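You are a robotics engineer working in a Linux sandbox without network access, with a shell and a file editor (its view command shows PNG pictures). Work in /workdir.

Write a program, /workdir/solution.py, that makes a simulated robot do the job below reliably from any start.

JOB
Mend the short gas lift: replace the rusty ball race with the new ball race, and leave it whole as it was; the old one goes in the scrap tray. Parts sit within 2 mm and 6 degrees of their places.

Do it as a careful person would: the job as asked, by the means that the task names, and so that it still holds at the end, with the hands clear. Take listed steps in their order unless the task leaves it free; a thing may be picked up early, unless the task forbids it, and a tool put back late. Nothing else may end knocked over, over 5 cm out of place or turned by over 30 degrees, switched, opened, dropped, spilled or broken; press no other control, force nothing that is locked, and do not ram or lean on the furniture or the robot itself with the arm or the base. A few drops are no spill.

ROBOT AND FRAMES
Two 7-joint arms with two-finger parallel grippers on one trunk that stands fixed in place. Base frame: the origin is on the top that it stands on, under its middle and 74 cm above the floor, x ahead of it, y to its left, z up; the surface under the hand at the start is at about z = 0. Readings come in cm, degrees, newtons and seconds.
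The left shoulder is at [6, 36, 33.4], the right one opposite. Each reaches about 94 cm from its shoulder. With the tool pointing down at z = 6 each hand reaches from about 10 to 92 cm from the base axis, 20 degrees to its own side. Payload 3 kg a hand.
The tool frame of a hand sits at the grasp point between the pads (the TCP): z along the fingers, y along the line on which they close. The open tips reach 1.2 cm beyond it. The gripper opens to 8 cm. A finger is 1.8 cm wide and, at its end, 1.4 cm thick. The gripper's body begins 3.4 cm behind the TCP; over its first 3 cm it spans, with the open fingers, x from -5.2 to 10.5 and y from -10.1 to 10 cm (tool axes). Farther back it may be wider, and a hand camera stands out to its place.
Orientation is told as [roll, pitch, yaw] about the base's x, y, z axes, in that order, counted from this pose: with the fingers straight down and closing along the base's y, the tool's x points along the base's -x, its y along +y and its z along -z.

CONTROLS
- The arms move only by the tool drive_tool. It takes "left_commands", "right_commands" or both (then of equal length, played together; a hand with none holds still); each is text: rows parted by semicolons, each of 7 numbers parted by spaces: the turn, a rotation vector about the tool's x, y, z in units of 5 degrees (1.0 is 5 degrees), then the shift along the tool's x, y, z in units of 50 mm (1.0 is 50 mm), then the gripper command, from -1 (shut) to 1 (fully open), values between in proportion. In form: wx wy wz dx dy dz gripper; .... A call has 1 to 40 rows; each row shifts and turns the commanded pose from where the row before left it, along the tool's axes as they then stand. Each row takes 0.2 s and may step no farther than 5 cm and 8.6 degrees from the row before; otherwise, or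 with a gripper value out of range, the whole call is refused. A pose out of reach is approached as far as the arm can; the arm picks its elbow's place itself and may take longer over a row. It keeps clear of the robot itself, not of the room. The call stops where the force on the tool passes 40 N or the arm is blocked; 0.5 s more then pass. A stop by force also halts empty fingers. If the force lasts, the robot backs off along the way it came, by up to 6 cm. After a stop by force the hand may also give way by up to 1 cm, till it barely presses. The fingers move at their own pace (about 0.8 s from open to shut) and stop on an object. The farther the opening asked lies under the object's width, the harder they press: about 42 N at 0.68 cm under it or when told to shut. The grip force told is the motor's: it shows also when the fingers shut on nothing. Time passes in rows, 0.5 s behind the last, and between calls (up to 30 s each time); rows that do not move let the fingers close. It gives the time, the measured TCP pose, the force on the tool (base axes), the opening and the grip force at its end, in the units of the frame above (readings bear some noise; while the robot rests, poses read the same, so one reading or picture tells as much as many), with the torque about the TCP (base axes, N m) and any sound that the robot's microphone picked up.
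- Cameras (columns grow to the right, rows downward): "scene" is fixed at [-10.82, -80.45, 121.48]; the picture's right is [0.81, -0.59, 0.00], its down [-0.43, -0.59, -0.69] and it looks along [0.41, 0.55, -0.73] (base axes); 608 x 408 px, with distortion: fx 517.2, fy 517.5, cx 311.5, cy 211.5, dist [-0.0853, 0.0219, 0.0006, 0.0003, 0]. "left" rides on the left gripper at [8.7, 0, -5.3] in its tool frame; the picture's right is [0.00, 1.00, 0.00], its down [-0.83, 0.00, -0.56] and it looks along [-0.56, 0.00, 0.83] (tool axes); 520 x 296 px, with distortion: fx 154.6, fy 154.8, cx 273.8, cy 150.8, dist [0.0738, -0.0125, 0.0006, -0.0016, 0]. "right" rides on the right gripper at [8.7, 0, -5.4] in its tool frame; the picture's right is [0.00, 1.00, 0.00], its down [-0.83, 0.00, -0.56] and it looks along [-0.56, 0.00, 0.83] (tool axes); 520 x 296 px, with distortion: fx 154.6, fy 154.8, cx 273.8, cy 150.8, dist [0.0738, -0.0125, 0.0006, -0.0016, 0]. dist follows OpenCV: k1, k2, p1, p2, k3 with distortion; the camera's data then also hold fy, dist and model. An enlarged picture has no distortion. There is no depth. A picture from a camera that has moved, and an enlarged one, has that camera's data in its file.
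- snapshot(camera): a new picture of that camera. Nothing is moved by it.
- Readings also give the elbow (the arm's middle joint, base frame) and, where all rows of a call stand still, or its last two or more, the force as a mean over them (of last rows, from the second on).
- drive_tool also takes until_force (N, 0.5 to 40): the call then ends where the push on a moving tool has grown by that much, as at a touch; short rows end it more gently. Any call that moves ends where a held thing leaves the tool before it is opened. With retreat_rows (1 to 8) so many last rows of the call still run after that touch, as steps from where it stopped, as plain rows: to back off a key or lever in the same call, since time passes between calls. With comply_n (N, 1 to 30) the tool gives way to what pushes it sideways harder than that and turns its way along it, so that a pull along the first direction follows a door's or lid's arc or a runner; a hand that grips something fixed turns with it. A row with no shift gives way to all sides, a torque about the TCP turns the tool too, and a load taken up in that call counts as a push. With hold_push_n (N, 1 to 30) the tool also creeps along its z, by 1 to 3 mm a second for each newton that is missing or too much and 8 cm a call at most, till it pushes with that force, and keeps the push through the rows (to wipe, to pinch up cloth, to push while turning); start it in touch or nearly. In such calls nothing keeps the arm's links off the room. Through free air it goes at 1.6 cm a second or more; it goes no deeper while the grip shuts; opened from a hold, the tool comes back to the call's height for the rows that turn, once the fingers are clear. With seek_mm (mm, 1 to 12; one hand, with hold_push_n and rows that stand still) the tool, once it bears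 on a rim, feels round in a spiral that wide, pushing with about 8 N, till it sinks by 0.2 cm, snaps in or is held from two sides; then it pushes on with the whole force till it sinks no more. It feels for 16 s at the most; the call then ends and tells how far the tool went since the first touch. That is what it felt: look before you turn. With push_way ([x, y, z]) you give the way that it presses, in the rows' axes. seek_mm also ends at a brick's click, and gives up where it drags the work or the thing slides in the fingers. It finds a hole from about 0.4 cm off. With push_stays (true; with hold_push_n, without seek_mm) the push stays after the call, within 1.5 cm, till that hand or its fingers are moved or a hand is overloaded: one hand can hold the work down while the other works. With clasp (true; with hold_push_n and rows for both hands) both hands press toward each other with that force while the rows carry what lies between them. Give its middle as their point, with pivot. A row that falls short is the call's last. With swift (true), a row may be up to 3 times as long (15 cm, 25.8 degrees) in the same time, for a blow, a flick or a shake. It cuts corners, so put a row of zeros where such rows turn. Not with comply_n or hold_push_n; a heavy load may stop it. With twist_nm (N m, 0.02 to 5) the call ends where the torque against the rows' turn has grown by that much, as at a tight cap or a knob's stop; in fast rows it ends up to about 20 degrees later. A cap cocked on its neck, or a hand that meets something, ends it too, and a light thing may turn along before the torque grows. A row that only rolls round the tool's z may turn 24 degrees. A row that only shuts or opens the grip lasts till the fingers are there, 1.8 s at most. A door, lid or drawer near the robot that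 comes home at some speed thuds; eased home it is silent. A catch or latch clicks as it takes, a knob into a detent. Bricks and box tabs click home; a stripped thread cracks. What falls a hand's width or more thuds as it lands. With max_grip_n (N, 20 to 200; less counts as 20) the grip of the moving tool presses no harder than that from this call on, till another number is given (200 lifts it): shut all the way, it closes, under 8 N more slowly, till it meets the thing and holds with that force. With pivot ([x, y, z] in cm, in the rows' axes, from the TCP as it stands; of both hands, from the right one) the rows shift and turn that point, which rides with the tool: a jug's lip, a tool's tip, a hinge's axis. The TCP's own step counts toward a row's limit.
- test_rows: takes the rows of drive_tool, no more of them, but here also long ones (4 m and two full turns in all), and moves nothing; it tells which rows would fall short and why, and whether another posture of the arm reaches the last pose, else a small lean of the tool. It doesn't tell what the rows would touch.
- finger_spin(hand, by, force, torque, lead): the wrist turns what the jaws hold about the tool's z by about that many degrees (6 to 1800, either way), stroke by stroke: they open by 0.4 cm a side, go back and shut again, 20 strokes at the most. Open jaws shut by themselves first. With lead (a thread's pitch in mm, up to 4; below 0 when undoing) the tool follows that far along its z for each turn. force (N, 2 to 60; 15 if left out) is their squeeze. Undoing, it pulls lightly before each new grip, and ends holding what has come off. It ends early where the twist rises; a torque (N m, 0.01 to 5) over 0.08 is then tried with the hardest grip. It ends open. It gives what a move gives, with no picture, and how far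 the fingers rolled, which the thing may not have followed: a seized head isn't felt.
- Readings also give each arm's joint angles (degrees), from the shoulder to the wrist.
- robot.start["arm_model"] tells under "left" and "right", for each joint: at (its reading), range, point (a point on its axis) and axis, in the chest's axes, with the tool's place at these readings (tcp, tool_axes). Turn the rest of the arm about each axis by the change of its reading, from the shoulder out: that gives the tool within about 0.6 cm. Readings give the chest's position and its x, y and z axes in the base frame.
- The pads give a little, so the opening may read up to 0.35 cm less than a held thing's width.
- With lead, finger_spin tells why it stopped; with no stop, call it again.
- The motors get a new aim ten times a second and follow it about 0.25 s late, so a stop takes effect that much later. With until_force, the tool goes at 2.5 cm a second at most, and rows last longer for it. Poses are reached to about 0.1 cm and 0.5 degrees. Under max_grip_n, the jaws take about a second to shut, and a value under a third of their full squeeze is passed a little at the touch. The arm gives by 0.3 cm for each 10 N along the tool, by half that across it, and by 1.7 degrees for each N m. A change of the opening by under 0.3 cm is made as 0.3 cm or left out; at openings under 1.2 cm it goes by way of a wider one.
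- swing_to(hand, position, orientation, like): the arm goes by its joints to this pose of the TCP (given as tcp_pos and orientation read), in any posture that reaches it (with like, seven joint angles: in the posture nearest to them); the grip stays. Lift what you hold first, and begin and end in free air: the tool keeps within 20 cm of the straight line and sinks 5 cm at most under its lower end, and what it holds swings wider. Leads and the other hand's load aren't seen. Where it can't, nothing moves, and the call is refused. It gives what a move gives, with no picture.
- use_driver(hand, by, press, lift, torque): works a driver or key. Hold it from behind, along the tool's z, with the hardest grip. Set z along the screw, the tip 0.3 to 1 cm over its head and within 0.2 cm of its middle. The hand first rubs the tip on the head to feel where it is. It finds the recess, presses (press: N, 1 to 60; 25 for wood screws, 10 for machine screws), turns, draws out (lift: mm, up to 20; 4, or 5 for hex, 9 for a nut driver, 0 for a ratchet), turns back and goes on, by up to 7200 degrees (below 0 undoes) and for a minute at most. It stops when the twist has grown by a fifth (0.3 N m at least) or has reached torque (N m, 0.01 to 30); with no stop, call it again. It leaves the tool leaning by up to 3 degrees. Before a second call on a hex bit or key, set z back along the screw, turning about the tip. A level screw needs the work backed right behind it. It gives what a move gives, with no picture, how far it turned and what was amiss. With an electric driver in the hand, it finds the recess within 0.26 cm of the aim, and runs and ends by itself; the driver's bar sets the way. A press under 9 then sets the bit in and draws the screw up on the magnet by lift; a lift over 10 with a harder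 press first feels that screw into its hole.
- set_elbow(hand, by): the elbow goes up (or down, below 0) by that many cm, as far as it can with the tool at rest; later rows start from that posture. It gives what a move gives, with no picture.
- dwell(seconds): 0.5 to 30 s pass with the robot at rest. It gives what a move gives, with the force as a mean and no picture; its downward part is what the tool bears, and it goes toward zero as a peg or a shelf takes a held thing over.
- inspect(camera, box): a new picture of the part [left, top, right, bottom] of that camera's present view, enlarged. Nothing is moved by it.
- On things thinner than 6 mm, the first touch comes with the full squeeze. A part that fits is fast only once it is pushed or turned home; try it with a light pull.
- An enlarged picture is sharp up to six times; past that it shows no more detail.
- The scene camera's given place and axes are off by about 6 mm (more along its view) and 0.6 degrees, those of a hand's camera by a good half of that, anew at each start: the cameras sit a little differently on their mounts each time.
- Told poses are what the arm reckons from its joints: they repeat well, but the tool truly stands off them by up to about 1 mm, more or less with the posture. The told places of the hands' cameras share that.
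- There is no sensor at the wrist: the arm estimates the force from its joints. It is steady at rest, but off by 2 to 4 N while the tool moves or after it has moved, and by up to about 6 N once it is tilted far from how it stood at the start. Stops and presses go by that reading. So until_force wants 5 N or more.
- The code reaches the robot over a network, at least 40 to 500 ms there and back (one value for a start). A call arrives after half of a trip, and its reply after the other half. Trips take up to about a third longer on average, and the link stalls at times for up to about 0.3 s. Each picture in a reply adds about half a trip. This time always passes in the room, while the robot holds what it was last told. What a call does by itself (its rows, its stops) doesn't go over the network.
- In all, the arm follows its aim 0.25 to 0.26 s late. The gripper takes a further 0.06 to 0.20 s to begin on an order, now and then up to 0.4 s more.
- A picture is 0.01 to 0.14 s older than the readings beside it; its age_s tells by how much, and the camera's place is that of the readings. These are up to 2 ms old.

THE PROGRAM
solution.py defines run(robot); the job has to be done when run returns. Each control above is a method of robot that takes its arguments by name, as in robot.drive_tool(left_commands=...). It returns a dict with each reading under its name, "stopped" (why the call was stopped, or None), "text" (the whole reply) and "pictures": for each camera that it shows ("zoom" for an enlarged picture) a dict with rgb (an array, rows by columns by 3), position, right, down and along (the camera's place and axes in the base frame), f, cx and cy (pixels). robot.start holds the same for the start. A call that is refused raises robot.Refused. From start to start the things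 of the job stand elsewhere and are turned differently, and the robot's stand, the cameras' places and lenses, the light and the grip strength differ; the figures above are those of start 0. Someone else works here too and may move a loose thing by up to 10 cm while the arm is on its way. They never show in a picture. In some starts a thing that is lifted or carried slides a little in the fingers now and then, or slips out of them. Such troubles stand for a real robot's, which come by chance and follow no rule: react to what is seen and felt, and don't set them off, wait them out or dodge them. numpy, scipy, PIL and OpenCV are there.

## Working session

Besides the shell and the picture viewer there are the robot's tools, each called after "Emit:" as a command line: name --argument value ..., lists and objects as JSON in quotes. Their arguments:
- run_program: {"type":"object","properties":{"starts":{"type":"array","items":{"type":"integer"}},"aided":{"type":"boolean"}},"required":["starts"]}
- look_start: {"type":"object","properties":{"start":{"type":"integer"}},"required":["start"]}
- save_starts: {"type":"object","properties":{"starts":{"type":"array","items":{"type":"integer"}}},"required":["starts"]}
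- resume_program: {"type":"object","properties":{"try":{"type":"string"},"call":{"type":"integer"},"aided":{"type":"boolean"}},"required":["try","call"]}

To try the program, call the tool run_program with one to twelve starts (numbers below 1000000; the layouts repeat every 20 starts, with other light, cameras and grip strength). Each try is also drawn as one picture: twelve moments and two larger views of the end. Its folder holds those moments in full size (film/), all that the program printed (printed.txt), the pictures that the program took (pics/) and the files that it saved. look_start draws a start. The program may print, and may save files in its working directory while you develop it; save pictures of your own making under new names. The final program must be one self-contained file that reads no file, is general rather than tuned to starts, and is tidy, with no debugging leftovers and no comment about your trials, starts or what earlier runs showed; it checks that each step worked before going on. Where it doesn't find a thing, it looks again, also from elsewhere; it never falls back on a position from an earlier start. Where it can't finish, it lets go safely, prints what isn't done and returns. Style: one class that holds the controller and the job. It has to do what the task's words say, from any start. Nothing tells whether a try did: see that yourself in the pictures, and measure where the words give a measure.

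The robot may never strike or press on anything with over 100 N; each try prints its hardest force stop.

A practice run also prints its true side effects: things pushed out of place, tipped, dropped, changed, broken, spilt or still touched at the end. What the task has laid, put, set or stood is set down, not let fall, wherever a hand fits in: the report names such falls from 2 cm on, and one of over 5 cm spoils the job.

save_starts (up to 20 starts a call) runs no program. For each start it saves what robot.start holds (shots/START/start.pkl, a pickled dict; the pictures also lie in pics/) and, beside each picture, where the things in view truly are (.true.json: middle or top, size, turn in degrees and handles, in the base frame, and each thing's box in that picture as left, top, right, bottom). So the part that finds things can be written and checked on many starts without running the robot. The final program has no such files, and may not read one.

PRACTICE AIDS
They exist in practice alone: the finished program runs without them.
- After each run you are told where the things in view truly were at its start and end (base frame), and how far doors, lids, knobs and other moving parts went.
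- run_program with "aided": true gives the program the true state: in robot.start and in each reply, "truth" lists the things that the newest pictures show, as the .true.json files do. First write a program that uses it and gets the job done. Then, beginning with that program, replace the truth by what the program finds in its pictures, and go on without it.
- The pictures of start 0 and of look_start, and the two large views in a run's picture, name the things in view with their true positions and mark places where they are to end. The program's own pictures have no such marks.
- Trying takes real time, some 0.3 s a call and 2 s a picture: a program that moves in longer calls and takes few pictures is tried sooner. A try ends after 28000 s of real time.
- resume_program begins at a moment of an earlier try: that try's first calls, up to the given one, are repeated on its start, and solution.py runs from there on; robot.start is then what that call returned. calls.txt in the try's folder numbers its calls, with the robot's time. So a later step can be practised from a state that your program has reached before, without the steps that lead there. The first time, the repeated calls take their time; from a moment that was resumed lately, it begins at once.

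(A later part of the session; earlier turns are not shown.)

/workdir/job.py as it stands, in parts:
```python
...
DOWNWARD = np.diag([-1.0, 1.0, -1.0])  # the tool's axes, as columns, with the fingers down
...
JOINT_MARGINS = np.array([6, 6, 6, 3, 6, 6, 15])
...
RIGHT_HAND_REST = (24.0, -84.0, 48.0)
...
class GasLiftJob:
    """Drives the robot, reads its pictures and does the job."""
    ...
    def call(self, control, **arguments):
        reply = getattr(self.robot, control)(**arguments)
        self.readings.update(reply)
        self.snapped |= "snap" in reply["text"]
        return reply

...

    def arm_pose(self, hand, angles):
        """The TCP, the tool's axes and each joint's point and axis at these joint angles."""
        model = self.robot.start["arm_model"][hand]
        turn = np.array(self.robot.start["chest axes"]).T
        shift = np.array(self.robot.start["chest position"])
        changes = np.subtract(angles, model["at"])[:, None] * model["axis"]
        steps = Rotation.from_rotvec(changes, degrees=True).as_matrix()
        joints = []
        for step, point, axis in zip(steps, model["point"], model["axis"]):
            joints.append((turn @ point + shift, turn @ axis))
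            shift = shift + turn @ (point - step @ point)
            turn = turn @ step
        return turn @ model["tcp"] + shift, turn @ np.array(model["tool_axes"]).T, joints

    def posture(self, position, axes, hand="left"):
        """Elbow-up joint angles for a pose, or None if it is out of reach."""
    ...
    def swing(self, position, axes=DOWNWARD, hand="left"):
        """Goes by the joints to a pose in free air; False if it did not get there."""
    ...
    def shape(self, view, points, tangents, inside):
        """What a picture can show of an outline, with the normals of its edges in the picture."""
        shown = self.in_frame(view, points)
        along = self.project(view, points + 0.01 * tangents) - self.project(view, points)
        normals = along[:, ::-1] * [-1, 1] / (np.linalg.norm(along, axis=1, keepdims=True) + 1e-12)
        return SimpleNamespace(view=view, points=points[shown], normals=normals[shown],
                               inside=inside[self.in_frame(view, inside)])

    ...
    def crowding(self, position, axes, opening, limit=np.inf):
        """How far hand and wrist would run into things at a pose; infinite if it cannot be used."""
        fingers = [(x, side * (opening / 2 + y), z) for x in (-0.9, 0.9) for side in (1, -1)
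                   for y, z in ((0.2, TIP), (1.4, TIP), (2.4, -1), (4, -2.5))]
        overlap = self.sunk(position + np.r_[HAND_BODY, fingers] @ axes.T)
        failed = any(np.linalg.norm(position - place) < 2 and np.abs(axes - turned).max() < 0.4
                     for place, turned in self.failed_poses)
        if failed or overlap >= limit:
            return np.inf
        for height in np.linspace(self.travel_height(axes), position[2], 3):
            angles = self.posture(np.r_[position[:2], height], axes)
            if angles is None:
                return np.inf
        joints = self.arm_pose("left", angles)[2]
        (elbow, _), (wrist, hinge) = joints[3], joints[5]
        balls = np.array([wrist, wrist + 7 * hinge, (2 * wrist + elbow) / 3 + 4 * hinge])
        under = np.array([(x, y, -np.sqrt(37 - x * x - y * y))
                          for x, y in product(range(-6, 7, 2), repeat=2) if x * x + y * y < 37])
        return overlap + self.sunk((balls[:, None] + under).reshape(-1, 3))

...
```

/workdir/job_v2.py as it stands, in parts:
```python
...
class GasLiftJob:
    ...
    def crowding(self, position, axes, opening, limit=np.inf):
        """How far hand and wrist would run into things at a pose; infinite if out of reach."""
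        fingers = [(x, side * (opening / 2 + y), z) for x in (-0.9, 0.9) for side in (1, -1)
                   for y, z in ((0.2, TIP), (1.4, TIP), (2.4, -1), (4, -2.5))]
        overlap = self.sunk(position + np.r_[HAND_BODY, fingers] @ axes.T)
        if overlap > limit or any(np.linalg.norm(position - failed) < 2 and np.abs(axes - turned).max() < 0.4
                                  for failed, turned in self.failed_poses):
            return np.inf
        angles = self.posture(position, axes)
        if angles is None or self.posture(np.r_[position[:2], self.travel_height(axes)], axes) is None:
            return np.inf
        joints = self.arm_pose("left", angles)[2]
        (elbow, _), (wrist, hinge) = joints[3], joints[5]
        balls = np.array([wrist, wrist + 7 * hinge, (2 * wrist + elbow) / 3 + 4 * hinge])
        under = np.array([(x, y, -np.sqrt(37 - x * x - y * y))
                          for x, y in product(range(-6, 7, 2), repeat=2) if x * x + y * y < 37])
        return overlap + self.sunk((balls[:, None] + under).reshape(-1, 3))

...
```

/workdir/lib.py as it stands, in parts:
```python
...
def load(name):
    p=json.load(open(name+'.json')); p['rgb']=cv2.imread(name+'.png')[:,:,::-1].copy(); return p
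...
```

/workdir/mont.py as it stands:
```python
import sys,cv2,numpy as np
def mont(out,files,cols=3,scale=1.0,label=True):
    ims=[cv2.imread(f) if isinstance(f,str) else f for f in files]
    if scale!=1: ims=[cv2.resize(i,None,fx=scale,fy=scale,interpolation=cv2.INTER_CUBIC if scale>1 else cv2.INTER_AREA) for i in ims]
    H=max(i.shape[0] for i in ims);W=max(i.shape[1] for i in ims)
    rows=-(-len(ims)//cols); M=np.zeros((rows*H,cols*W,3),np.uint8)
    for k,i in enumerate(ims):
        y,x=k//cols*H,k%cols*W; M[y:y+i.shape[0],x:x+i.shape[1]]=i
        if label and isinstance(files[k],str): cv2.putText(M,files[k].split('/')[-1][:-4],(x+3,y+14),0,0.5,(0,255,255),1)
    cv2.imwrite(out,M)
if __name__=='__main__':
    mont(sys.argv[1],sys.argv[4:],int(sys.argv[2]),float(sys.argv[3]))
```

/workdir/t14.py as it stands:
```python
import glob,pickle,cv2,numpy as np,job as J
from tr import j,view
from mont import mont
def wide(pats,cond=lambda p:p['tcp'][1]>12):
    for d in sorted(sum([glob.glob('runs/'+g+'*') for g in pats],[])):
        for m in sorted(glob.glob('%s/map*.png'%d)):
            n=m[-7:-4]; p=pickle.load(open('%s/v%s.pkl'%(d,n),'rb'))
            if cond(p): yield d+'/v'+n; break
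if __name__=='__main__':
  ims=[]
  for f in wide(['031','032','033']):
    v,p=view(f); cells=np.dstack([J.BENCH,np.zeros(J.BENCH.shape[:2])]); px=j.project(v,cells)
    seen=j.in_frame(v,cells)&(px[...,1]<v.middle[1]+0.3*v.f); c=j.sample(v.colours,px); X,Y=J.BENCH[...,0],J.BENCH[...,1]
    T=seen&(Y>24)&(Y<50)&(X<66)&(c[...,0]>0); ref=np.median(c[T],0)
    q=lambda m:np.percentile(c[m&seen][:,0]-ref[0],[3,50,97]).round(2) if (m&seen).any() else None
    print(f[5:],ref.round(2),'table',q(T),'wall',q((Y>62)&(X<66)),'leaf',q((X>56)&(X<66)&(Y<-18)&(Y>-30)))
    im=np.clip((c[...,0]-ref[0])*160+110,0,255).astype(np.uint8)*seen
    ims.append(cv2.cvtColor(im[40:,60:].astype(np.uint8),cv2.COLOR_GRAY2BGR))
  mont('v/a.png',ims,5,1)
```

View /workdir/runs/035_start235/film.png

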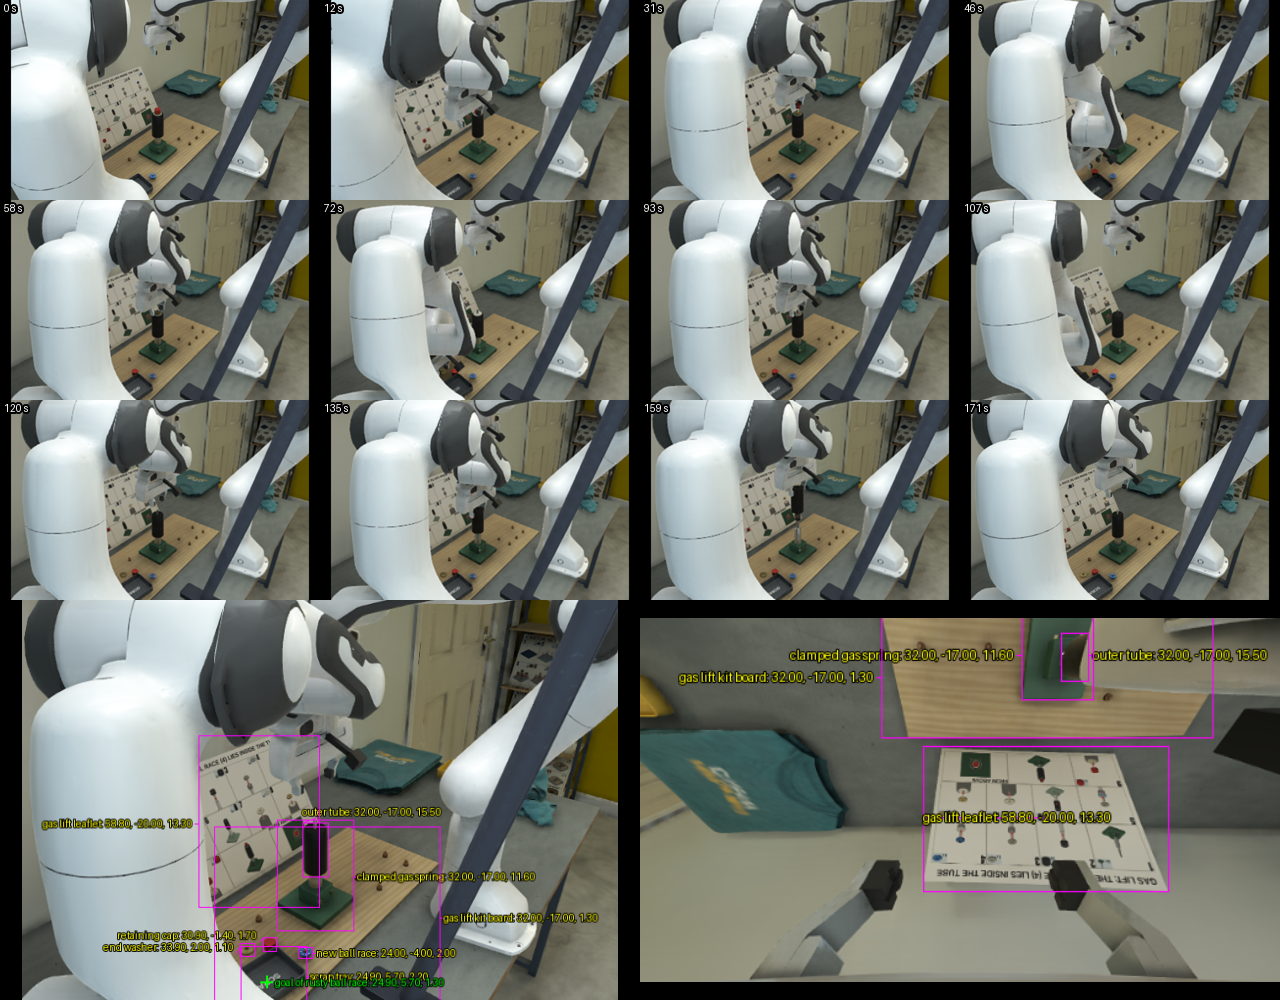

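```bash
cd /workdir && cat t15.py | head -40; ls shots | head -30; diff <(grep -n "def posture" -A18 job_v2.py) <(grep -n "def posture" -A18 job.py)
```

```text
import glob,pickle,cv2,numpy as np,job as J,sys
from tr import j,view
from t14 import wide
from mont import mont
ims=[]
for pats,cond in ((['03[34]'],lambda p:p['tcp'][1]>12),(['032','034'],lambda p:p['tcp'][1]<-5),(['034'],lambda p:p['tcp'][0]<27),(['034'],lambda p:p['w']>4 and p['tcp'][2]>30)):
  for f in list(wide(pats,cond))[:6]:
    v,p=view(f); j.look=lambda:v; t=[t for t in p['truth'] if t['name']=='lift scrap']
    j.rod_tip=np.array([32,-22,22.3]); j.survey()
    im=np.dstack([np.clip(j.relief,0,10)*25,np.nan_to_num(j.floor,nan=-0.4)*100+60,np.clip(j.relief,0,40)*6]).clip(0,255).astype(np.uint8)
    ims.append(im[20:,80:].copy())
mont('v/a.png',ims,6,1)
0
1
10
11
12
13
14
15
16
17
18
19
2
3
4
5
6
7
8
9
1,19c1,19
< 153:    def posture(self, position, axes, hand="left"):
< 154-        """Elbow-up joint angles for a pose, or None if it is out of reach."""
< 155-        def error(angles):
< 156-            tcp, tool, _ = self.arm_pose(hand, angles)
< 157-            twist = Rotation.from_matrix(tool.T @ axes).as_rotvec()
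< 158-            return np.r_[tcp - position, 20 * twist, 0.01 * angles[2]]
< 159-
< 160-        model = self.robot.start["arm_model"][hand]
< 161-        low, high = (np.array(model["range"]) + [6, -6]).T
< 162-        reach = np.subtract(position, model["point"][0])
< 163-        heading = -np.degrees(np.arctan2(reach[1], reach[0]))
< 164-        roll = heading + np.degrees(np.arctan2(-axes[0, 1], axes[1, 1]))
< 165-        middle = (low[6] + high[6]) / 2
< 166-        guess = [heading, 15, 0, 110, 0, 70, (roll - middle + 180) % 360 - 180 + middle]
< 167-        fit = least_squares(error, np.clip(guess, low + 1, high - 1), bounds=(low, high), max_nfev=30)
< 168-        return fit.x if np.linalg.norm(fit.fun[:6]) < 0.3 and abs(fit.x[2]) < 10 else None
< 169-
< 170-    def swing(self, position, axes=DOWNWARD, hand="left"):
< 171-        """Goes by the joints to a pose in free air; False if it did not get there."""
---
> 156:    def posture(self, position, axes, hand="left"):
> 157-        """Elbow-up joint angles for a pose, or None if it is out of reach."""
> 158-        def error(angles):
> 159-            tcp, tool, _ = self.arm_pose(hand, angles)
> 160-            twist = Rotation.from_matrix(tool.T @ axes).as_rotvec()
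> 161-            return np.r_[tcp - position, 20 * twist, 0.01 * angles[2]]
> 162-
> 163-        model = self.robot.start["arm_model"][hand]
> 164-        low, high = np.transpose(model["range"]) + [JOINT_MARGINS, -JOINT_MARGINS]
> 165-        reach = np.subtract(position, model["point"][0])
> 166-        heading = -np.degrees(np.arctan2(reach[1], reach[0]))
> 167-        roll = heading + np.degrees(np.arctan2(-axes[0, 1], axes[1, 1]))
> 168-        middle = (low[6] + high[6]) / 2
> 169-        guess = [heading, 15, 0, 110, 0, 70, (roll - middle + 180) % 360 - 180 + middle]
> 170-        fit = least_squares(error, np.clip(guess, low + 1, high - 1), bounds=(low, high), max_nfev=30)
> 171-        return fit.x if np.linalg.norm(fit.fun[:6]) < 0.3 and abs(fit.x[2]) < 10 else None
> 172-
> 173-    def swing(self, position, axes=DOWNWARD, hand="left"):
> 174-        """Goes by the joints to a pose in free air; False if it did not get there."""
```

```bash
cd /workdir && cat tr.py; cat > t16.py <<'E'
import pickle, numpy as np, job as J
from types import SimpleNamespace as NS
np.set_printoptions(suppress=True, precision=1)
for s in range(0,20,3):
    st=pickle.load(open(f'shots/{s}/start.pkl','rb'))
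    j=J.GasLiftJob(NS(start=st))
    if s==0: print(st['arm_model']['right']['range'], st['arm_model']['left']['range'])
    m=J.JOINT_MARGINS.copy()
    a=j.posture(np.array(J.RIGHT_HAND_REST),J.DOWNWARD,'right')
    J.JOINT_MARGINS=np.full(7,6); b=j.posture(np.array(J.RIGHT_HAND_REST),J.DOWNWARD,'right'); J.JOINT_MARGINS=m
    print(s,a,b, st['right_tcp_pos'])
E
python3 t16.py
```

```text
"""Fits the tray's dimensions to stored pictures."""
import glob,pickle,numpy as np,cv2,job as J,sys
from scipy.spatial.transform import Rotation
class R: start=pickle.load(open('shots/8/start.pkl','rb'))
j=J.GasLiftJob(R)
def view(f):
    p=pickle.load(open(f+'.pkl','rb')); p['rgb']=cv2.imread(f+'.png')[:,:,::-1].copy(); j.mount_turn,j.mount_shift=p['mount']; return j.develop(p),p
def draw(v,p,pts,scale=1.5):
    im=cv2.resize(p['rgb'][:,:,::-1].copy(),None,fx=scale,fy=scale,interpolation=cv2.INTER_CUBIC)
    for u in j.project(v,pts): cv2.circle(im,tuple(np.round((u+0.5)*scale-0.5).astype(int).tolist()),1,(0,255,0),-1)
    return im
if __name__=='__main__':
    ims=[]
    for f in ['029_start8/v034','029_start8/v036','029_start2/v033','029_start2/v035']:
        v,p=view('runs/'+f); t=[t for t in p['truth'] if t['name']=='scrap tray'][0]; print({k:t[k] for k in t if k!='box'})
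        c=np.array(t['centre'])+[.08,0,-.05]; a=np.radians(-8 if 'start8' in f else 90); ax=np.array([np.cos(a),np.sin(a),0]); ay=np.cross(J.UP,ax)
        E=[]
        for z in (0.9,3.4):
            for s in (1,-1):
                E+= [[np.r_[c[:2],z]+s*6*ax+k*3.5*ay for k in (1,-1)],[np.r_[c[:2],z]+s*4.5*ay+k*5*ax for k in (1,-1)]]
        ims.append(draw(v,p,j.straight_edges(E,0.4)[0]))
    cv2.imwrite('v/m1.png',np.vstack([np.hstack(ims[:2]),np.hstack(ims[2:])]))
[[-164.0, 164.0], [-99.0, 99.0], [-164.0, 164.0], [6.0, 174.0], [-164.0, 164.0], [-33.0, 179.0], [-209.0, 119.0]] [[-164.0, 164.0], [-99.0, 99.0], [-164.0, 164.0], [6.0, 174.0], [-164.0, 164.0], [-33.0, 179.0], [-209.0, 119.0]]
0 None None [38.2, -45.35, 45.56]
3 None None [43.43, -54.32, 45.97]
6 None None [42.82, -45.6, 43.14]
9 None None [40.03, -40.96, 46.54]
12 None None [48.09, -48.31, 46.78]
15 None None [45.09, -47.47, 44.58]
18 None None [41.14, -46.58, 44.61]
```

```bash
cd /workdir && grep -n "def swing" -A22 job_v2.py; grep -n "RIGHT_HAND_REST" job_v2.py; cat > t16.py <<'E'
import pickle, numpy as np, job as J
from types import SimpleNamespace as NS
np.set_printoptions(suppress=True, precision=1)
ls=J.least_squares
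def spy(*a,**k):
    r=ls(*a,**k); print('   guess',a[1],'->',r.x,r.fun.round(2),r.nfev); return r
J.least_squares=spy
for s in range(0,20,6):
    st=pickle.load(open(f'shots/{s}/start.pkl','rb'))
    j=J.GasLiftJob(NS(start=st))
    print(st['arm_model']['right']['point'][0], st['arm_model']['right']['at'])
    a=j.posture(np.array(J.RIGHT_HAND_REST),J.DOWNWARD,'right')
E
python3 t16.py
```

```text
170:    def swing(self, position, axes=DOWNWARD, hand="left"):
171-        """Goes by the joints to a pose in free air; False if it did not get there."""
172-        angles = self.posture(position, axes, hand)
173-        if angles is None:
174-            return False
175-        orientation = Rotation.from_matrix(axes @ DOWNWARD).as_euler("xyz", degrees=True).tolist()
176-        for preference in ({"like": angles.tolist()}, {}):
177-            try:
178-                reply = self.call("swing_to", hand=hand, position=[float(value) for value in position],
179-                                  orientation=orientation, **preference)
180-            except self.robot.Refused:
181-                continue
182-            if reply["stopped"]:
183-                self.aim, self.aim_axes = self.tool_pose()
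184-            elif hand == "left":
185-                self.aim, self.aim_axes = np.array(position, float), axes
186-            return not reply["stopped"]
187-        return False
188-
189-    def travel_height(self, axes):
190-        """The TCP's height at which the hand passes over the lift, turning to `axes` on the way."""
191-        hanging = TIP + (self.held.grip if self.held else 0)
192-        turning = np.abs(axes - self.aim_axes).max() > 0.2 or axes[2, 2] > -0.95
23:RIGHT_HAND_REST = (24.0, -84.0, 48.0)
909:        self.swing(RIGHT_HAND_REST, hand="right")
[6.0, -36.0, 0.0] [-11.7, -40.91, -3.3, 137.72, -2.17, 83.12, -13.94]
   guess [ 69.4  15.    0.  110.    0.   70.   69.4] -> [ 62.4 -93.  -38.5  98.8 -83.8 141.3 -17.3] [ 0.  -0.   0.   0.  -0.  -0.  -0.4] 25
[6.0, -36.0, 0.0] [-11.94, -32.55, -2.13, 135.57, -1.2, 76.9, -13.58]
   guess [ 69.4  15.    0.  110.    0.   70.   69.4] -> [ 62.4 -93.  -38.5  98.8 -83.8 141.3 -17.3] [ 0.  -0.   0.   0.  -0.   0.  -0.4] 25
[6.0, -36.0, 0.0] [-12.85, -22.03, -2.87, 121.63, -1.09, 80.39, -15.3]
   guess [ 69.4  15.    0.  110.    0.   70.   69.4] -> [ 62.4 -93.  -38.5  98.8 -83.8 141.3 -17.3] [ 0.  -0.   0.   0.  -0.  -0.  -0.4] 25
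[6.0, -36.0, 0.0] [-11.95, -35.08, -3.73, 135.21, -2.21, 79.87, -14.71]
   guess [ 69.4  15.    0.  110.    0.   70.   69.4] -> [ 62.3 -93.  -38.5  98.8 -83.7 141.3 -17.2] [ 0.  -0.   0.   0.  -0.  -0.  -0.4] 25
```

```bash
cd /workdir; for r in 025 027 029 030 031 032 033 034; do d=$(ls -d runs/${r}_* | head -1); echo $d; head -2 $d/printed.txt | cut -c1-120; done; python3 - <<'E'
import pickle,numpy as np
st=pickle.load(open('shots/0/start.pkl','rb'))
for h in ('left','right'): print(h, np.round(st['arm_model'][h]['axis'],2).tolist(), st['arm_model'][h]['at'])
E
grep -n "RIGHT_HAND_REST" -B2 -A6 job_v1.py | sed -n 1,50p
```

```text
runs/025_start1
t=228.1 step [0, 0, -2.1] 3 0 moved [ 0.02  0.   -2.16] at [50.0, 31.03, 6.94] [0.0, 0.1, 0.0] [-0.5, -1.2, 0.9] None
t=229.8 left grip 0.00 -> [50.0, 31.03, 6.95] [0.1, 0.0, 0.0] F [-0.3, -1.4, 1.3] M [0.26, -0.08, -0.08] w 4.93 39.0 E [
runs/027_start2
t=1.6 #1 swing [48.45, 2.44, 51.06] [0.0, 0.0, 0.0] F [-0.4, -0.1, 0.2] w 8.0  
t=3.3 #2 swing [25.98, -7.96, 43.93] [0.0, -0.1, 0.1] F [-0.8, 0.1, -1.2] w 8.0  
runs/029_start14
t=2.8 #1 swing [40.5, 6.56, 50.6] [0.0, -0.1, 0.0] F [-0.2, 0.0, -0.1] w 8.01  
t=4.6 #2 swing [25.94, -6.01, 43.99] [0.0, -0.1, 0.0] F [1.2, 0.2, 0.0] w 8.01  
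runs/030_start8
[155.2, 70.3, -121.3, 134.3, 54.1, 96.7, 73.2] [26.87, 0.65, 36.53] [0.1, 0.0, 60.0] True
(26.8, 0.7, 36.6) [ 5.94854501e+01 -2.56575543e+01  2.13994410e-14  1.39766079e+02
runs/031_start1
t=2.4 #1 swing [48.07, -6.4, 43.99] [0.0, 0.0, 0.1] F [0.0, 1.4, 0.3] w 7.99 q 43 6 2 95 0 79 46  
t=4.3 #2 swing [25.91, -6.02, 43.99] [0.0, -0.1, 0.1] F [0.5, -3.5, 0.9] w 7.99 q 62 -17 2 122 1 76 64  
runs/032_start15
t=1.8 #1 swing [26.0, -6.04, 44.0] [0.0, 0.0, 0.0] F [0.7, -0.6, -0.2] w 8.0 q 62 -17 2 121 1 76 64  
t=3.2 #2 drive [26.02, -6.02, 44.0] [0.0, 0.0, 0.0] F [0.7, -0.4, -0.3] w 0.0 q 62 -17 2 121 1 76 64  
runs/033_start100
t=1.9 #1 swing [25.92, -5.99, 44.06] [0.0, -0.1, -0.1] F [-0.2, -1.5, 1.4] w 8.02 q 62 -17 2 121 1 76 64  
t=3.6 #2 drive [25.96, -5.99, 44.05] [0.0, -0.1, -0.1] F [-0.3, -1.4, 1.5] w 0.0 q 62 -17 2 121 1 76 64  
runs/034_start200
t=1.8 #1 swing [25.98, -6.02, 44.04] [0.0, -0.4, -0.2] F [3.4, 0.7, 1.0] w 8.0 q 62 -17 2 121 0 76 64  
t=3.4 #2 drive [25.96, -6.01, 44.0] [0.0, -0.2, -0.2] F [3.3, 0.8, 0.9] w 0.0 q 62 -17 2 122 0 76 64  
left [[0.0, 0.0, -1.0], [0.56, 0.83, 0.0], [-0.15, 0.1, -0.98], [0.56, 0.83, -0.0], [-0.81, 0.55, 0.19], [0.56, 0.83, -0.0], [0.0, -0.0, 1.0]] [34.0, 10.11, 0.12, 90.69, -0.02, 79.27, 34.25]
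right [[0.0, 0.0, 1.0], [0.2, 0.98, 0.0], [-0.64, 0.13, 0.76], [0.25, 0.97, 0.04], [0.96, -0.24, -0.12], [0.24, 0.97, 0.0], [0.0, 0.0, -1.0]] [-11.7, -40.91, -3.3, 137.72, -2.17, 83.12, -13.94]
20-TIP = 1.2  # from the TCP to the fingertips
21-ROW_TIME = 0.2
22:RIGHT_HAND_REST = (28.0, -68.0, 45.0)
23-LOOKOUTS = np.array([(26, -8), (26, -28), (28, 12), (44, -22), (44, -2), (44, 16), (42, 32),
24-                     (17, -18), (17, 0), (56, 28)], float)
25-LOOKOUT_HEIGHT = 44.0
26-CELL = 0.5  # of the map of the bench
27-BENCH = np.stack(np.meshgrid(np.arange(0, 80, CELL), np.arange(-80, 80, CELL), indexing="ij"), -1)
28-HAND_BODY = np.array(list(product(np.linspace(-5.2, 10.5, 9), np.linspace(-10.1, 10.1, 11), (-3.4, -7))))
--
889-
890-    def get_ready(self):
891:        self.swing(RIGHT_HAND_REST, hand="right")
892-        self.find_lift()
893-        for part in (NEW_RACE, TRAY):
894-            if not self.find(part):
895-                raise RuntimeError(f"the {part.name} was not found")
896-
897-    def run(self):
```

```bash
cd /workdir && ls shots/0/pics; python3 mont.py v/a.png 5 0.55 $(for s in $(seq 0 19); do echo shots/$s/pics/000_right.png; done); python3 mont.py v/b.png 5 0.5 $(for s in $(seq 0 19); do echo shots/$s/pics/000_scene.png; done)
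```

```text
000_left.json
000_left.png
000_left.true.json
000_right.json
000_right.png
000_right.true.json
000_scene.json
000_scene.png
000_scene.true.json
```

View /workdir/v/a.png

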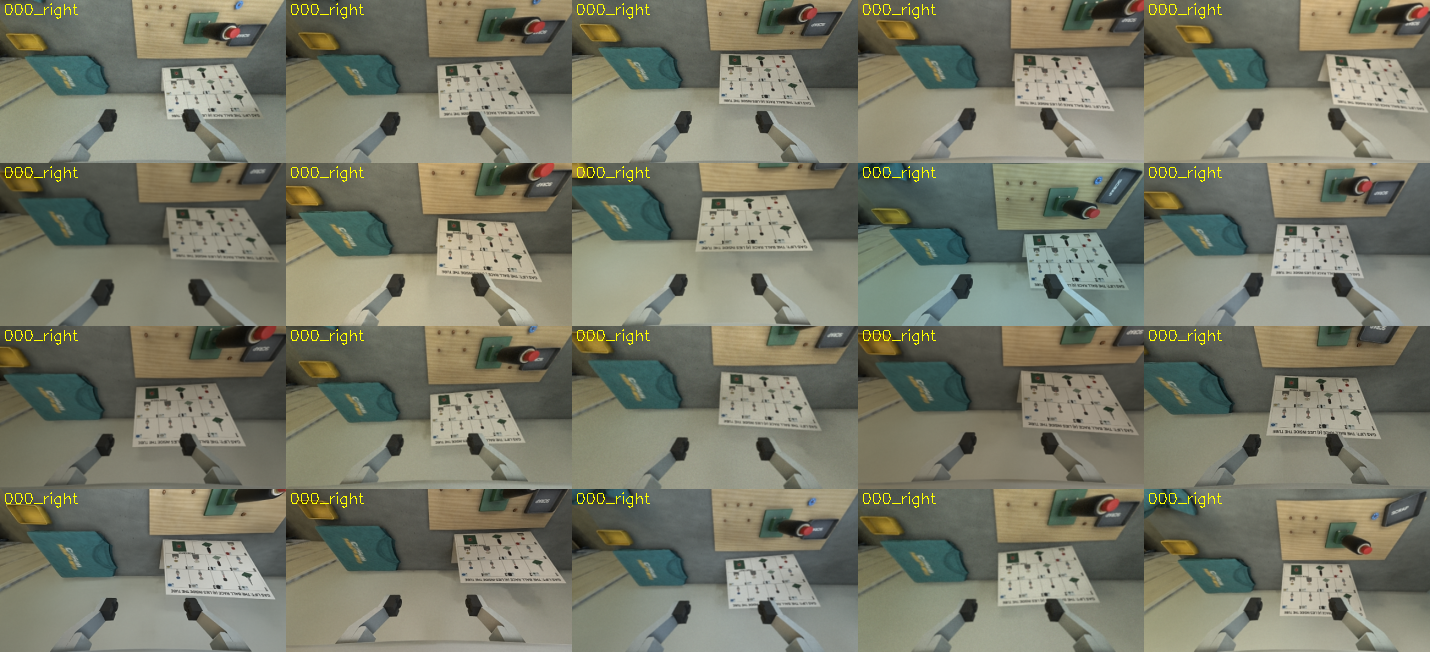

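View /workdir/v/b.png

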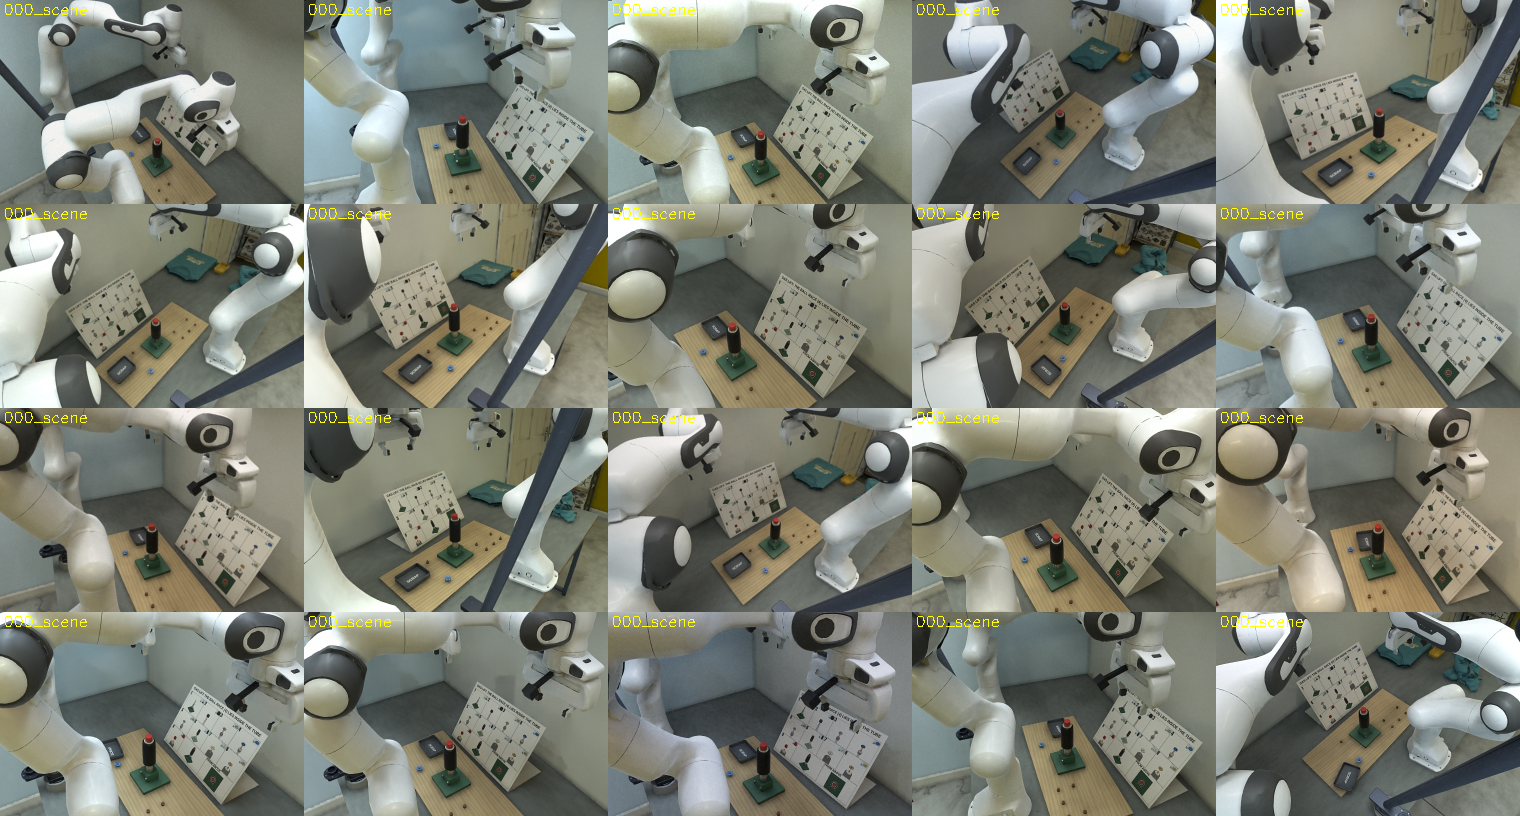

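```bash
cd /workdir && python3 - <<'E'
s=open('job.py').read()
def rep(a,b,n=1):
    global s
    assert s.count(a)==n,(a,s.count(a))
    s=s.replace(a,b)
rep('''    def arm_pose(self, hand, angles):
        """The TCP, the tool's axes and each joint's point and axis at these joint angles."""
        model = self.robot.start["arm_model"][hand]''','''    def arm_pose(self, angles):
        """The TCP, the tool's axes and each joint's point and axis at these joint angles."""
        model = self.robot.start["arm_model"]["left"]''')
rep('def posture(self, position, axes, hand="left"):','def posture(self, position, axes):')
rep('self.arm_pose(hand, angles)','self.arm_pose(angles)')
rep('model = self.robot.start["arm_model"][hand]\n        low','model = self.robot.start["arm_model"]["left"]\n        low')
rep('def swing(self, position, axes=DOWNWARD, hand="left"):','def swing(self, position, axes=DOWNWARD):')
rep('self.posture(position, axes, hand)','self.posture(position, axes)')
rep('reply = self.call("swing_to", hand=hand, position=','reply = self.call("swing_to", hand="left", position=')
rep('''            elif hand == "left":
''','''            else:
''')
rep('self.arm_pose("left", angles)','self.arm_pose(angles)')
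rep('RIGHT_HAND_REST = (24.0, -84.0, 48.0)','RIGHT_HAND_REST = {"position": [24.0, -84.0, 48.0], "orientation": [0.0, 0.0, -60.0]}')
rep('''        self.swing(RIGHT_HAND_REST, hand="right")
''','''        self.stow_right_hand()
''')
rep('''    def travel_height(self, axes):''','''    def stow_right_hand(self):
        angles = self.readings["right_joint angles"]
        if self.call("swing_to", hand="right", like=angles, **RIGHT_HAND_REST)["stopped"]:
            raise RuntimeError("the right hand could not be moved out of the way")

    def travel_height(self, axes):''')
open('job.py','w').write(s)
E
for s in 222 225 228; do echo == $s; grep -v '^$' runs/035_start$s/printed.txt | awk '/FORCED/{f=1} f' | grep -v ' drive \|nofit' | cut -c1-170 | head -60; done
```

```text
== 222
t=114.9 FORCED DROP outer tube [37.09, 6.57, 34.31]
The outer tube has slipped out of the fingers.
t=119.1 #88 swing [32.04, -22.0, 26.45] [0.3, -0.1, -0.1] F [0.7, -1.5, 1.0] w 0.0 q 64 19 2 104 -1 58 66  
t=119.1   fit v026 upper thrust washer [ 32.1  -21.97  20.01]  merit 1.26 met 0.80 ERR [0.1  0.03 0.01] tilt 0
t=121.5 #90 swing [37.08, 6.61, 26.47] [0.1, -0.1, -0.1] F [1.2, 0.3, -0.6] w 0.0 q 42 -15 1 146 0 49 43  
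t=122.6 #92 swing [35.08, 6.57, 26.45] [0.2, -0.1, 0.0] F [-0.4, -0.7, 1.1] w 0.0 q 46 -18 -1 149 -1 49 46  
t=122.6   scan v028 outer tube 0.33 [32.4 -9.3  3.3] [0.17 0.98 0.  ] 5.0s
t=122.6   fit v029 outer tube [ 32.62 -11.08   2.34] [-0.153 -0.946  0.286] merit 1.01 met 0.14 ERR [ 0.42 -0.58 -1.06] tilt 90
t=122.6   fit v030 outer tube [35.92  1.31  4.88] [ 0.008  1.    -0.001] merit 0.86 met 0.10 ERR [ 3.72 11.81  1.48] tilt 90
t=136.7 #96 swing [28.0, 12.02, 26.47] [0.1, -0.2, -0.1] F [1.0, -0.9, 0.4] w 0.0 q 48 -36 -1 163 -1 53 48  
t=136.7   scan v031 outer tube 0.23 [32.1  2.6  3.3] [0. 1. 0.] 3.8s
t=136.7   fit v033 outer tube [30.4  -7.29  6.82] [-0.091  0.941  0.324] merit 1.07 met 0.13 ERR [-1.8   3.21  3.42] tilt 90
t=155.2 #101 swing [44.01, -2.05, 26.37] [0.3, 0.0, -0.1] F [1.8, -0.9, 0.7] w 0.0 q 46 3 -1 126 0 52 45  
t=155.2   scan v035 outer tube 0.27 [50.7 -2.2  3.3] [-0.98  0.17  0.  ] 5.9s
t=155.2   fit v036 outer tube [49.49 -2.09  6.33] [-0.944 -0.009 -0.33 ] merit 0.91 met 0.21 ERR [17.29  8.41  2.93] tilt 90
t=155.2   fit v037 outer tube [36.6   0.02  3.44] [ 0.035  0.998 -0.059] merit 0.98 met 0.12 ERR [ 4.4  10.52  0.04] tilt 90
t=177.7 #106 swing [43.95, 16.03, 26.46] [0.0, -0.2, -0.1] F [1.7, -2.0, 2.3] w 0.0 q 28 -15 0 146 0 49 28  
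t=177.7   scan v039 outer tube 0.13 [37.   3.1  3.3] [0. 1. 0.] 4.4s
t=190.9 #110 swing [25.9, -6.05, 26.41] [0.3, -0.2, -0.1] F [0.9, 0.0, -0.3] w 0.0 q 62 -9 3 140 0 50 64  
t=190.9   scan v042 outer tube 0.41 [ 32.2 -10.5   3.3] [0.17 0.98 0.  ] 2.1s
t=190.9   fit v043 outer tube [ 32.31 -10.36   3.41] [0.09  0.995 0.047] merit 1.18 met 0.12 ERR [0.11 0.14 0.01] tilt 90
t=200.3 #113 swing [32.32, -10.39, 26.44] [0.0, 0.1, -0.1] F [1.1, 0.4, 1.1] w 0.0 q 59 2 2 126 0 51 60  
t=207.4 #118 swing [32.31, -10.37, 36.46] [0.0, 2.6, -95.4] F [-0.1, -0.4, 0.3] w 7.48 q 58 -3 3 116 -2 68 -34  
t=210.8   fit v045 outer tube [ 32.13 -10.97   3.12] [0.073 0.987 0.146] merit 1.03 met 0.59 ERR [-0.07 -0.47 -0.28] tilt 90
t=217.4 #123 swing [32.28, -10.38, 36.45] [0.2, 0.2, 0.1] F [0.6, -0.9, 0.7] w 7.48 q 54 -4 6 118 0 66 60  
t=217.4   fit v046 outer tube [ 31.96 -10.42   4.56] [0.084 0.994 0.077] merit 1.05 met 0.59 ERR [-0.24  0.08  1.16] tilt 90
t=218.8 #125 swing [30.26, -10.4, 26.46] [0.2, 0.1, 0.0] F [0.2, -0.1, -0.3] w 7.48 q 55 1 8 128 0 51 62  
t=218.8   scan v047 outer tube 0.35 [ 32.5 -10.4   3.3] [0. 1. 0.] 2.3s
t=218.8   fit v048 outer tube [ 32.42 -10.54   3.24] [-0.078 -0.997  0.001] merit 1.18 met 0.18 ERR [ 0.22 -0.04 -0.16] tilt 90
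t=227.8 #128 swing [32.42, -10.5, 26.43] [0.2, 0.2, 0.0] F [0.9, -1.1, 0.5] w 7.48 q 54 2 7 126 0 52 61  
t=227.8 DRAG outer tube
Stopping, as the hand cannot get to the outer tube.
Not done: take the lift apart.
Not done: put the rusty race in the scrap tray.
Not done: put the lift together with the new race.
Not done: press the cap home.
Not done: check that the rusty race is still in the tray.
== 225
t=115.8 FORCED DROP outer tube [41.48, 23.0, 16.88]
The outer tube has slipped out of the fingers.
t=123.8 #92 swing [32.06, -16.85, 26.43] [0.0, 0.0, -0.1] F [0.9, 1.1, 0.8] w 0.0 q 61 11 3 115 -1 54 64  
t=123.8   fit v026 upper thrust washer [ 32.03 -16.93  20.01]  merit 1.19 met 0.73 ERR [0.03 0.07 0.01] tilt 0
t=126.5 #94 swing [41.56, 23.07, 26.47] [-0.2, 0.1, 0.0] F [1.2, -1.0, 0.8] w 0.0 q 21 -24 -1 155 0 50 20  
t=127.6 #96 swing [39.56, 23.09, 26.45] [-0.1, 0.1, 0.0] F [2.1, -0.2, 0.4] w 0.0 q 21 -28 0 158 0 51 21  
t=127.6   scan v028 outer tube 0.25 [35.2 25.   5.9] [0. 0. 1.] 8.5s
t=127.6   fit v029 outer tube [34.07 25.48  1.55] [-0.953  0.304 -0.011] merit 1.44 met 0.24 ERR [ 0.27 -0.02 -0.95] tilt 90
t=140.4 #99 swing [34.1, 25.43, 26.49] [-0.1, 0.2, 0.0] F [0.8, 0.5, -0.7] w 0.0 q 21 -42 0 167 0 55 20  
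t=140.4 DRAG outer tube
Stopping, as the hand cannot get to the outer tube.
Not done: take the lift apart.
Not done: put the rusty race in the scrap tray.
Not done: put the lift together with the new race.
Not done: press the cap home.
Not done: check that the rusty race is still in the tray.
== 228
t=114.4 FORCED DROP outer tube [39.43, 11.29, 34.36]
The outer tube has slipped out of the fingers.
t=119.4 #88 swing [32.04, -22.01, 26.42] [0.1, 0.1, 0.2] F [-0.3, 0.8, -1.4] w 0.0 q 65 19 1 104 0 58 66  
t=119.4   fit v026 upper thrust washer [ 32.02 -22.05  20.04]  merit 1.18 met 0.76 ERR [ 0.02 -0.05  0.04] tilt 0
t=121.9 #90 swing [39.54, 11.42, 26.46] [-0.1, -0.1, 0.1] F [1.5, -0.3, 0.8] w 0.0 q 35 -18 1 148 0 49 36  
t=123.0 #92 swing [37.48, 11.36, 26.49] [0.0, -0.1, 0.1] F [-0.5, 0.2, 0.3] w 0.0 q 39 -21 -1 151 -1 49 39  
t=123.0   scan v028 outer tube 0.16 [37.9 14.3  3.3] [0. 1. 0.] 2.1s
t=132.8 #95 swing [43.99, 15.99, 26.46] [0.0, 0.0, 0.1] F [-1.4, -0.6, 1.3] w 0.0 q 28 -15 0 146 0 49 28  
t=132.8   scan v030 outer tube 0.1 [46.6 19.   3.3] [-0.17  0.98  0.  ] 5.1s
t=143.7 #98 swing [28.04, 11.94, 26.47] [0.0, 0.0, 0.1] F [1.7, 0.3, -0.2] w 0.0 q 48 -36 -1 163 -1 53 48  
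t=143.7   scan v032 outer tube 0.14 [25.2 -1.9  3.3] [-0.98  0.17  0.  ] 2.0s
t=149.5 #101 swing [44.06, -2.01, 26.47] [0.1, 0.1, 0.1] F [-0.1, 2.5, 0.2] w 0.0 q 46 3 -2 126 0 52 45  
t=149.5   scan v034 outer tube 0.14 [47.7 -0.3  3.3] [0. 1. 0.] 2.1s
t=157.2 #104 swing [58.04, 12.02, 26.45] [0.0, 0.0, 0.1] F [-0.4, 0.8, 1.1] w 0.0 q 26 8 -1 118 0 53 25  
t=157.2   scan v036 outer tube 0.42 [68.9  4.   3.3] [0. 1. 0.] 5.5s
t=157.2   fit v037 outer tube [68.94  3.46  3.  ] [ 0.319  0.909 -0.267] merit 0.91 met 0.03 ERR [ -3.06 -41.54   0.5 ] tilt 90
t=181.0 #109 swing [25.99, -6.01, 26.47] [0.0, -0.2, 0.1] F [1.2, 1.1, -1.2] w 0.0 q 60 -9 4 140 1 49 64  
t=181.0   scan v040 outer tube 0.14 [25.6  1.8  3.3] [-0.98  0.17  0.  ] 1.2s
t=189.0 #112 swing [40.05, 38.03, 26.41] [-0.1, 0.0, 0.1] F [-0.6, 0.1, 0.1] w 0.0 q -3 -32 0 161 0 52 -3  
t=189.0   scan v042 outer tube 0.19 [51.3 51.6  3.3] [1. 0. 0.] 3.0s
t=210.0 #117 swing [44.06, -22.02, 26.47] [0.1, -0.1, -0.1] F [1.3, 1.3, 0.8] w 0.0 q 56 29 2 88 -1 63 57  
t=210.0   scan v046 outer tube 0.13 [ 47.7 -25.7   3.3] [0. 1. 0.] 1.5s
t=219.7 #120 swing [60.03, 37.92, 26.44] [0.1, -0.1, -0.1] F [-0.1, -0.3, -1.4] w 0.0 q 2 3 -4 125 0 52 -2  
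t=219.7   scan v048 outer tube 0.59 [71.5 44.9  3.3] [0. 1. 0.] 3.8s
t=219.7   fit v049 outer tube [72.48 45.27  1.88] [-0.019 -0.998 -0.053] merit 1.50 met 0.05 ERR [ 0.48  0.27 -0.62] tilt 90
t=219.7 DRAG outer tube
Stopping, as the hand cannot get to the outer tube.
Not done: take the lift apart.
Not done: put the rusty race in the scrap tray.
Not done: put the lift together with the new race.
Not done: press the cap home.
Not done: check that the rusty race is still in the tray.
```

```bash
cd /workdir && ls runs/035_start222/map* runs/035_start225/map* runs/035_start228/map*; python3 - <<'E'
import cv2,numpy as np
fs=['035_start222/v029','035_start222/v043','035_start222/v045','035_start222/v048','035_start222/v049','035_start225/v029','035_start225/v030','035_start228/v049','035_start228/v050']
ims=[]
for f in fs:
    im=cv2.imread('runs/'+f+'.png'); s=330/im.shape[0]; im=cv2.resize(im,None,fx=s,fy=s,interpolation=cv2.INTER_AREA); cv2.putText(im,f[9:],(4,14),0,0.5,(0,255,255),1); ims.append(im)
rows=[np.hstack(ims[:4]),np.hstack(ims[4:7]),np.hstack(ims[7:])]
W=max(r.shape[1] for r in rows)
cv2.imwrite('v/a.png',np.vstack([np.pad(r,((0,0),(0,W-r.shape[1]),(0,0))) for r in rows]))
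E
```

```text
runs/035_start222/map013.png
runs/035_start222/map017.png
runs/035_start222/map021.png
runs/035_start222/map025.png
runs/035_start222/map044.png
runs/035_start222/map049.png
runs/035_start225/map013.png
runs/035_start225/map017.png
runs/035_start225/map021.png
runs/035_start225/map025.png
runs/035_start225/map030.png
runs/035_start228/map013.png
runs/035_start228/map017.png
runs/035_start228/map021.png
runs/035_start228/map025.png
runs/035_start228/map050.png
```

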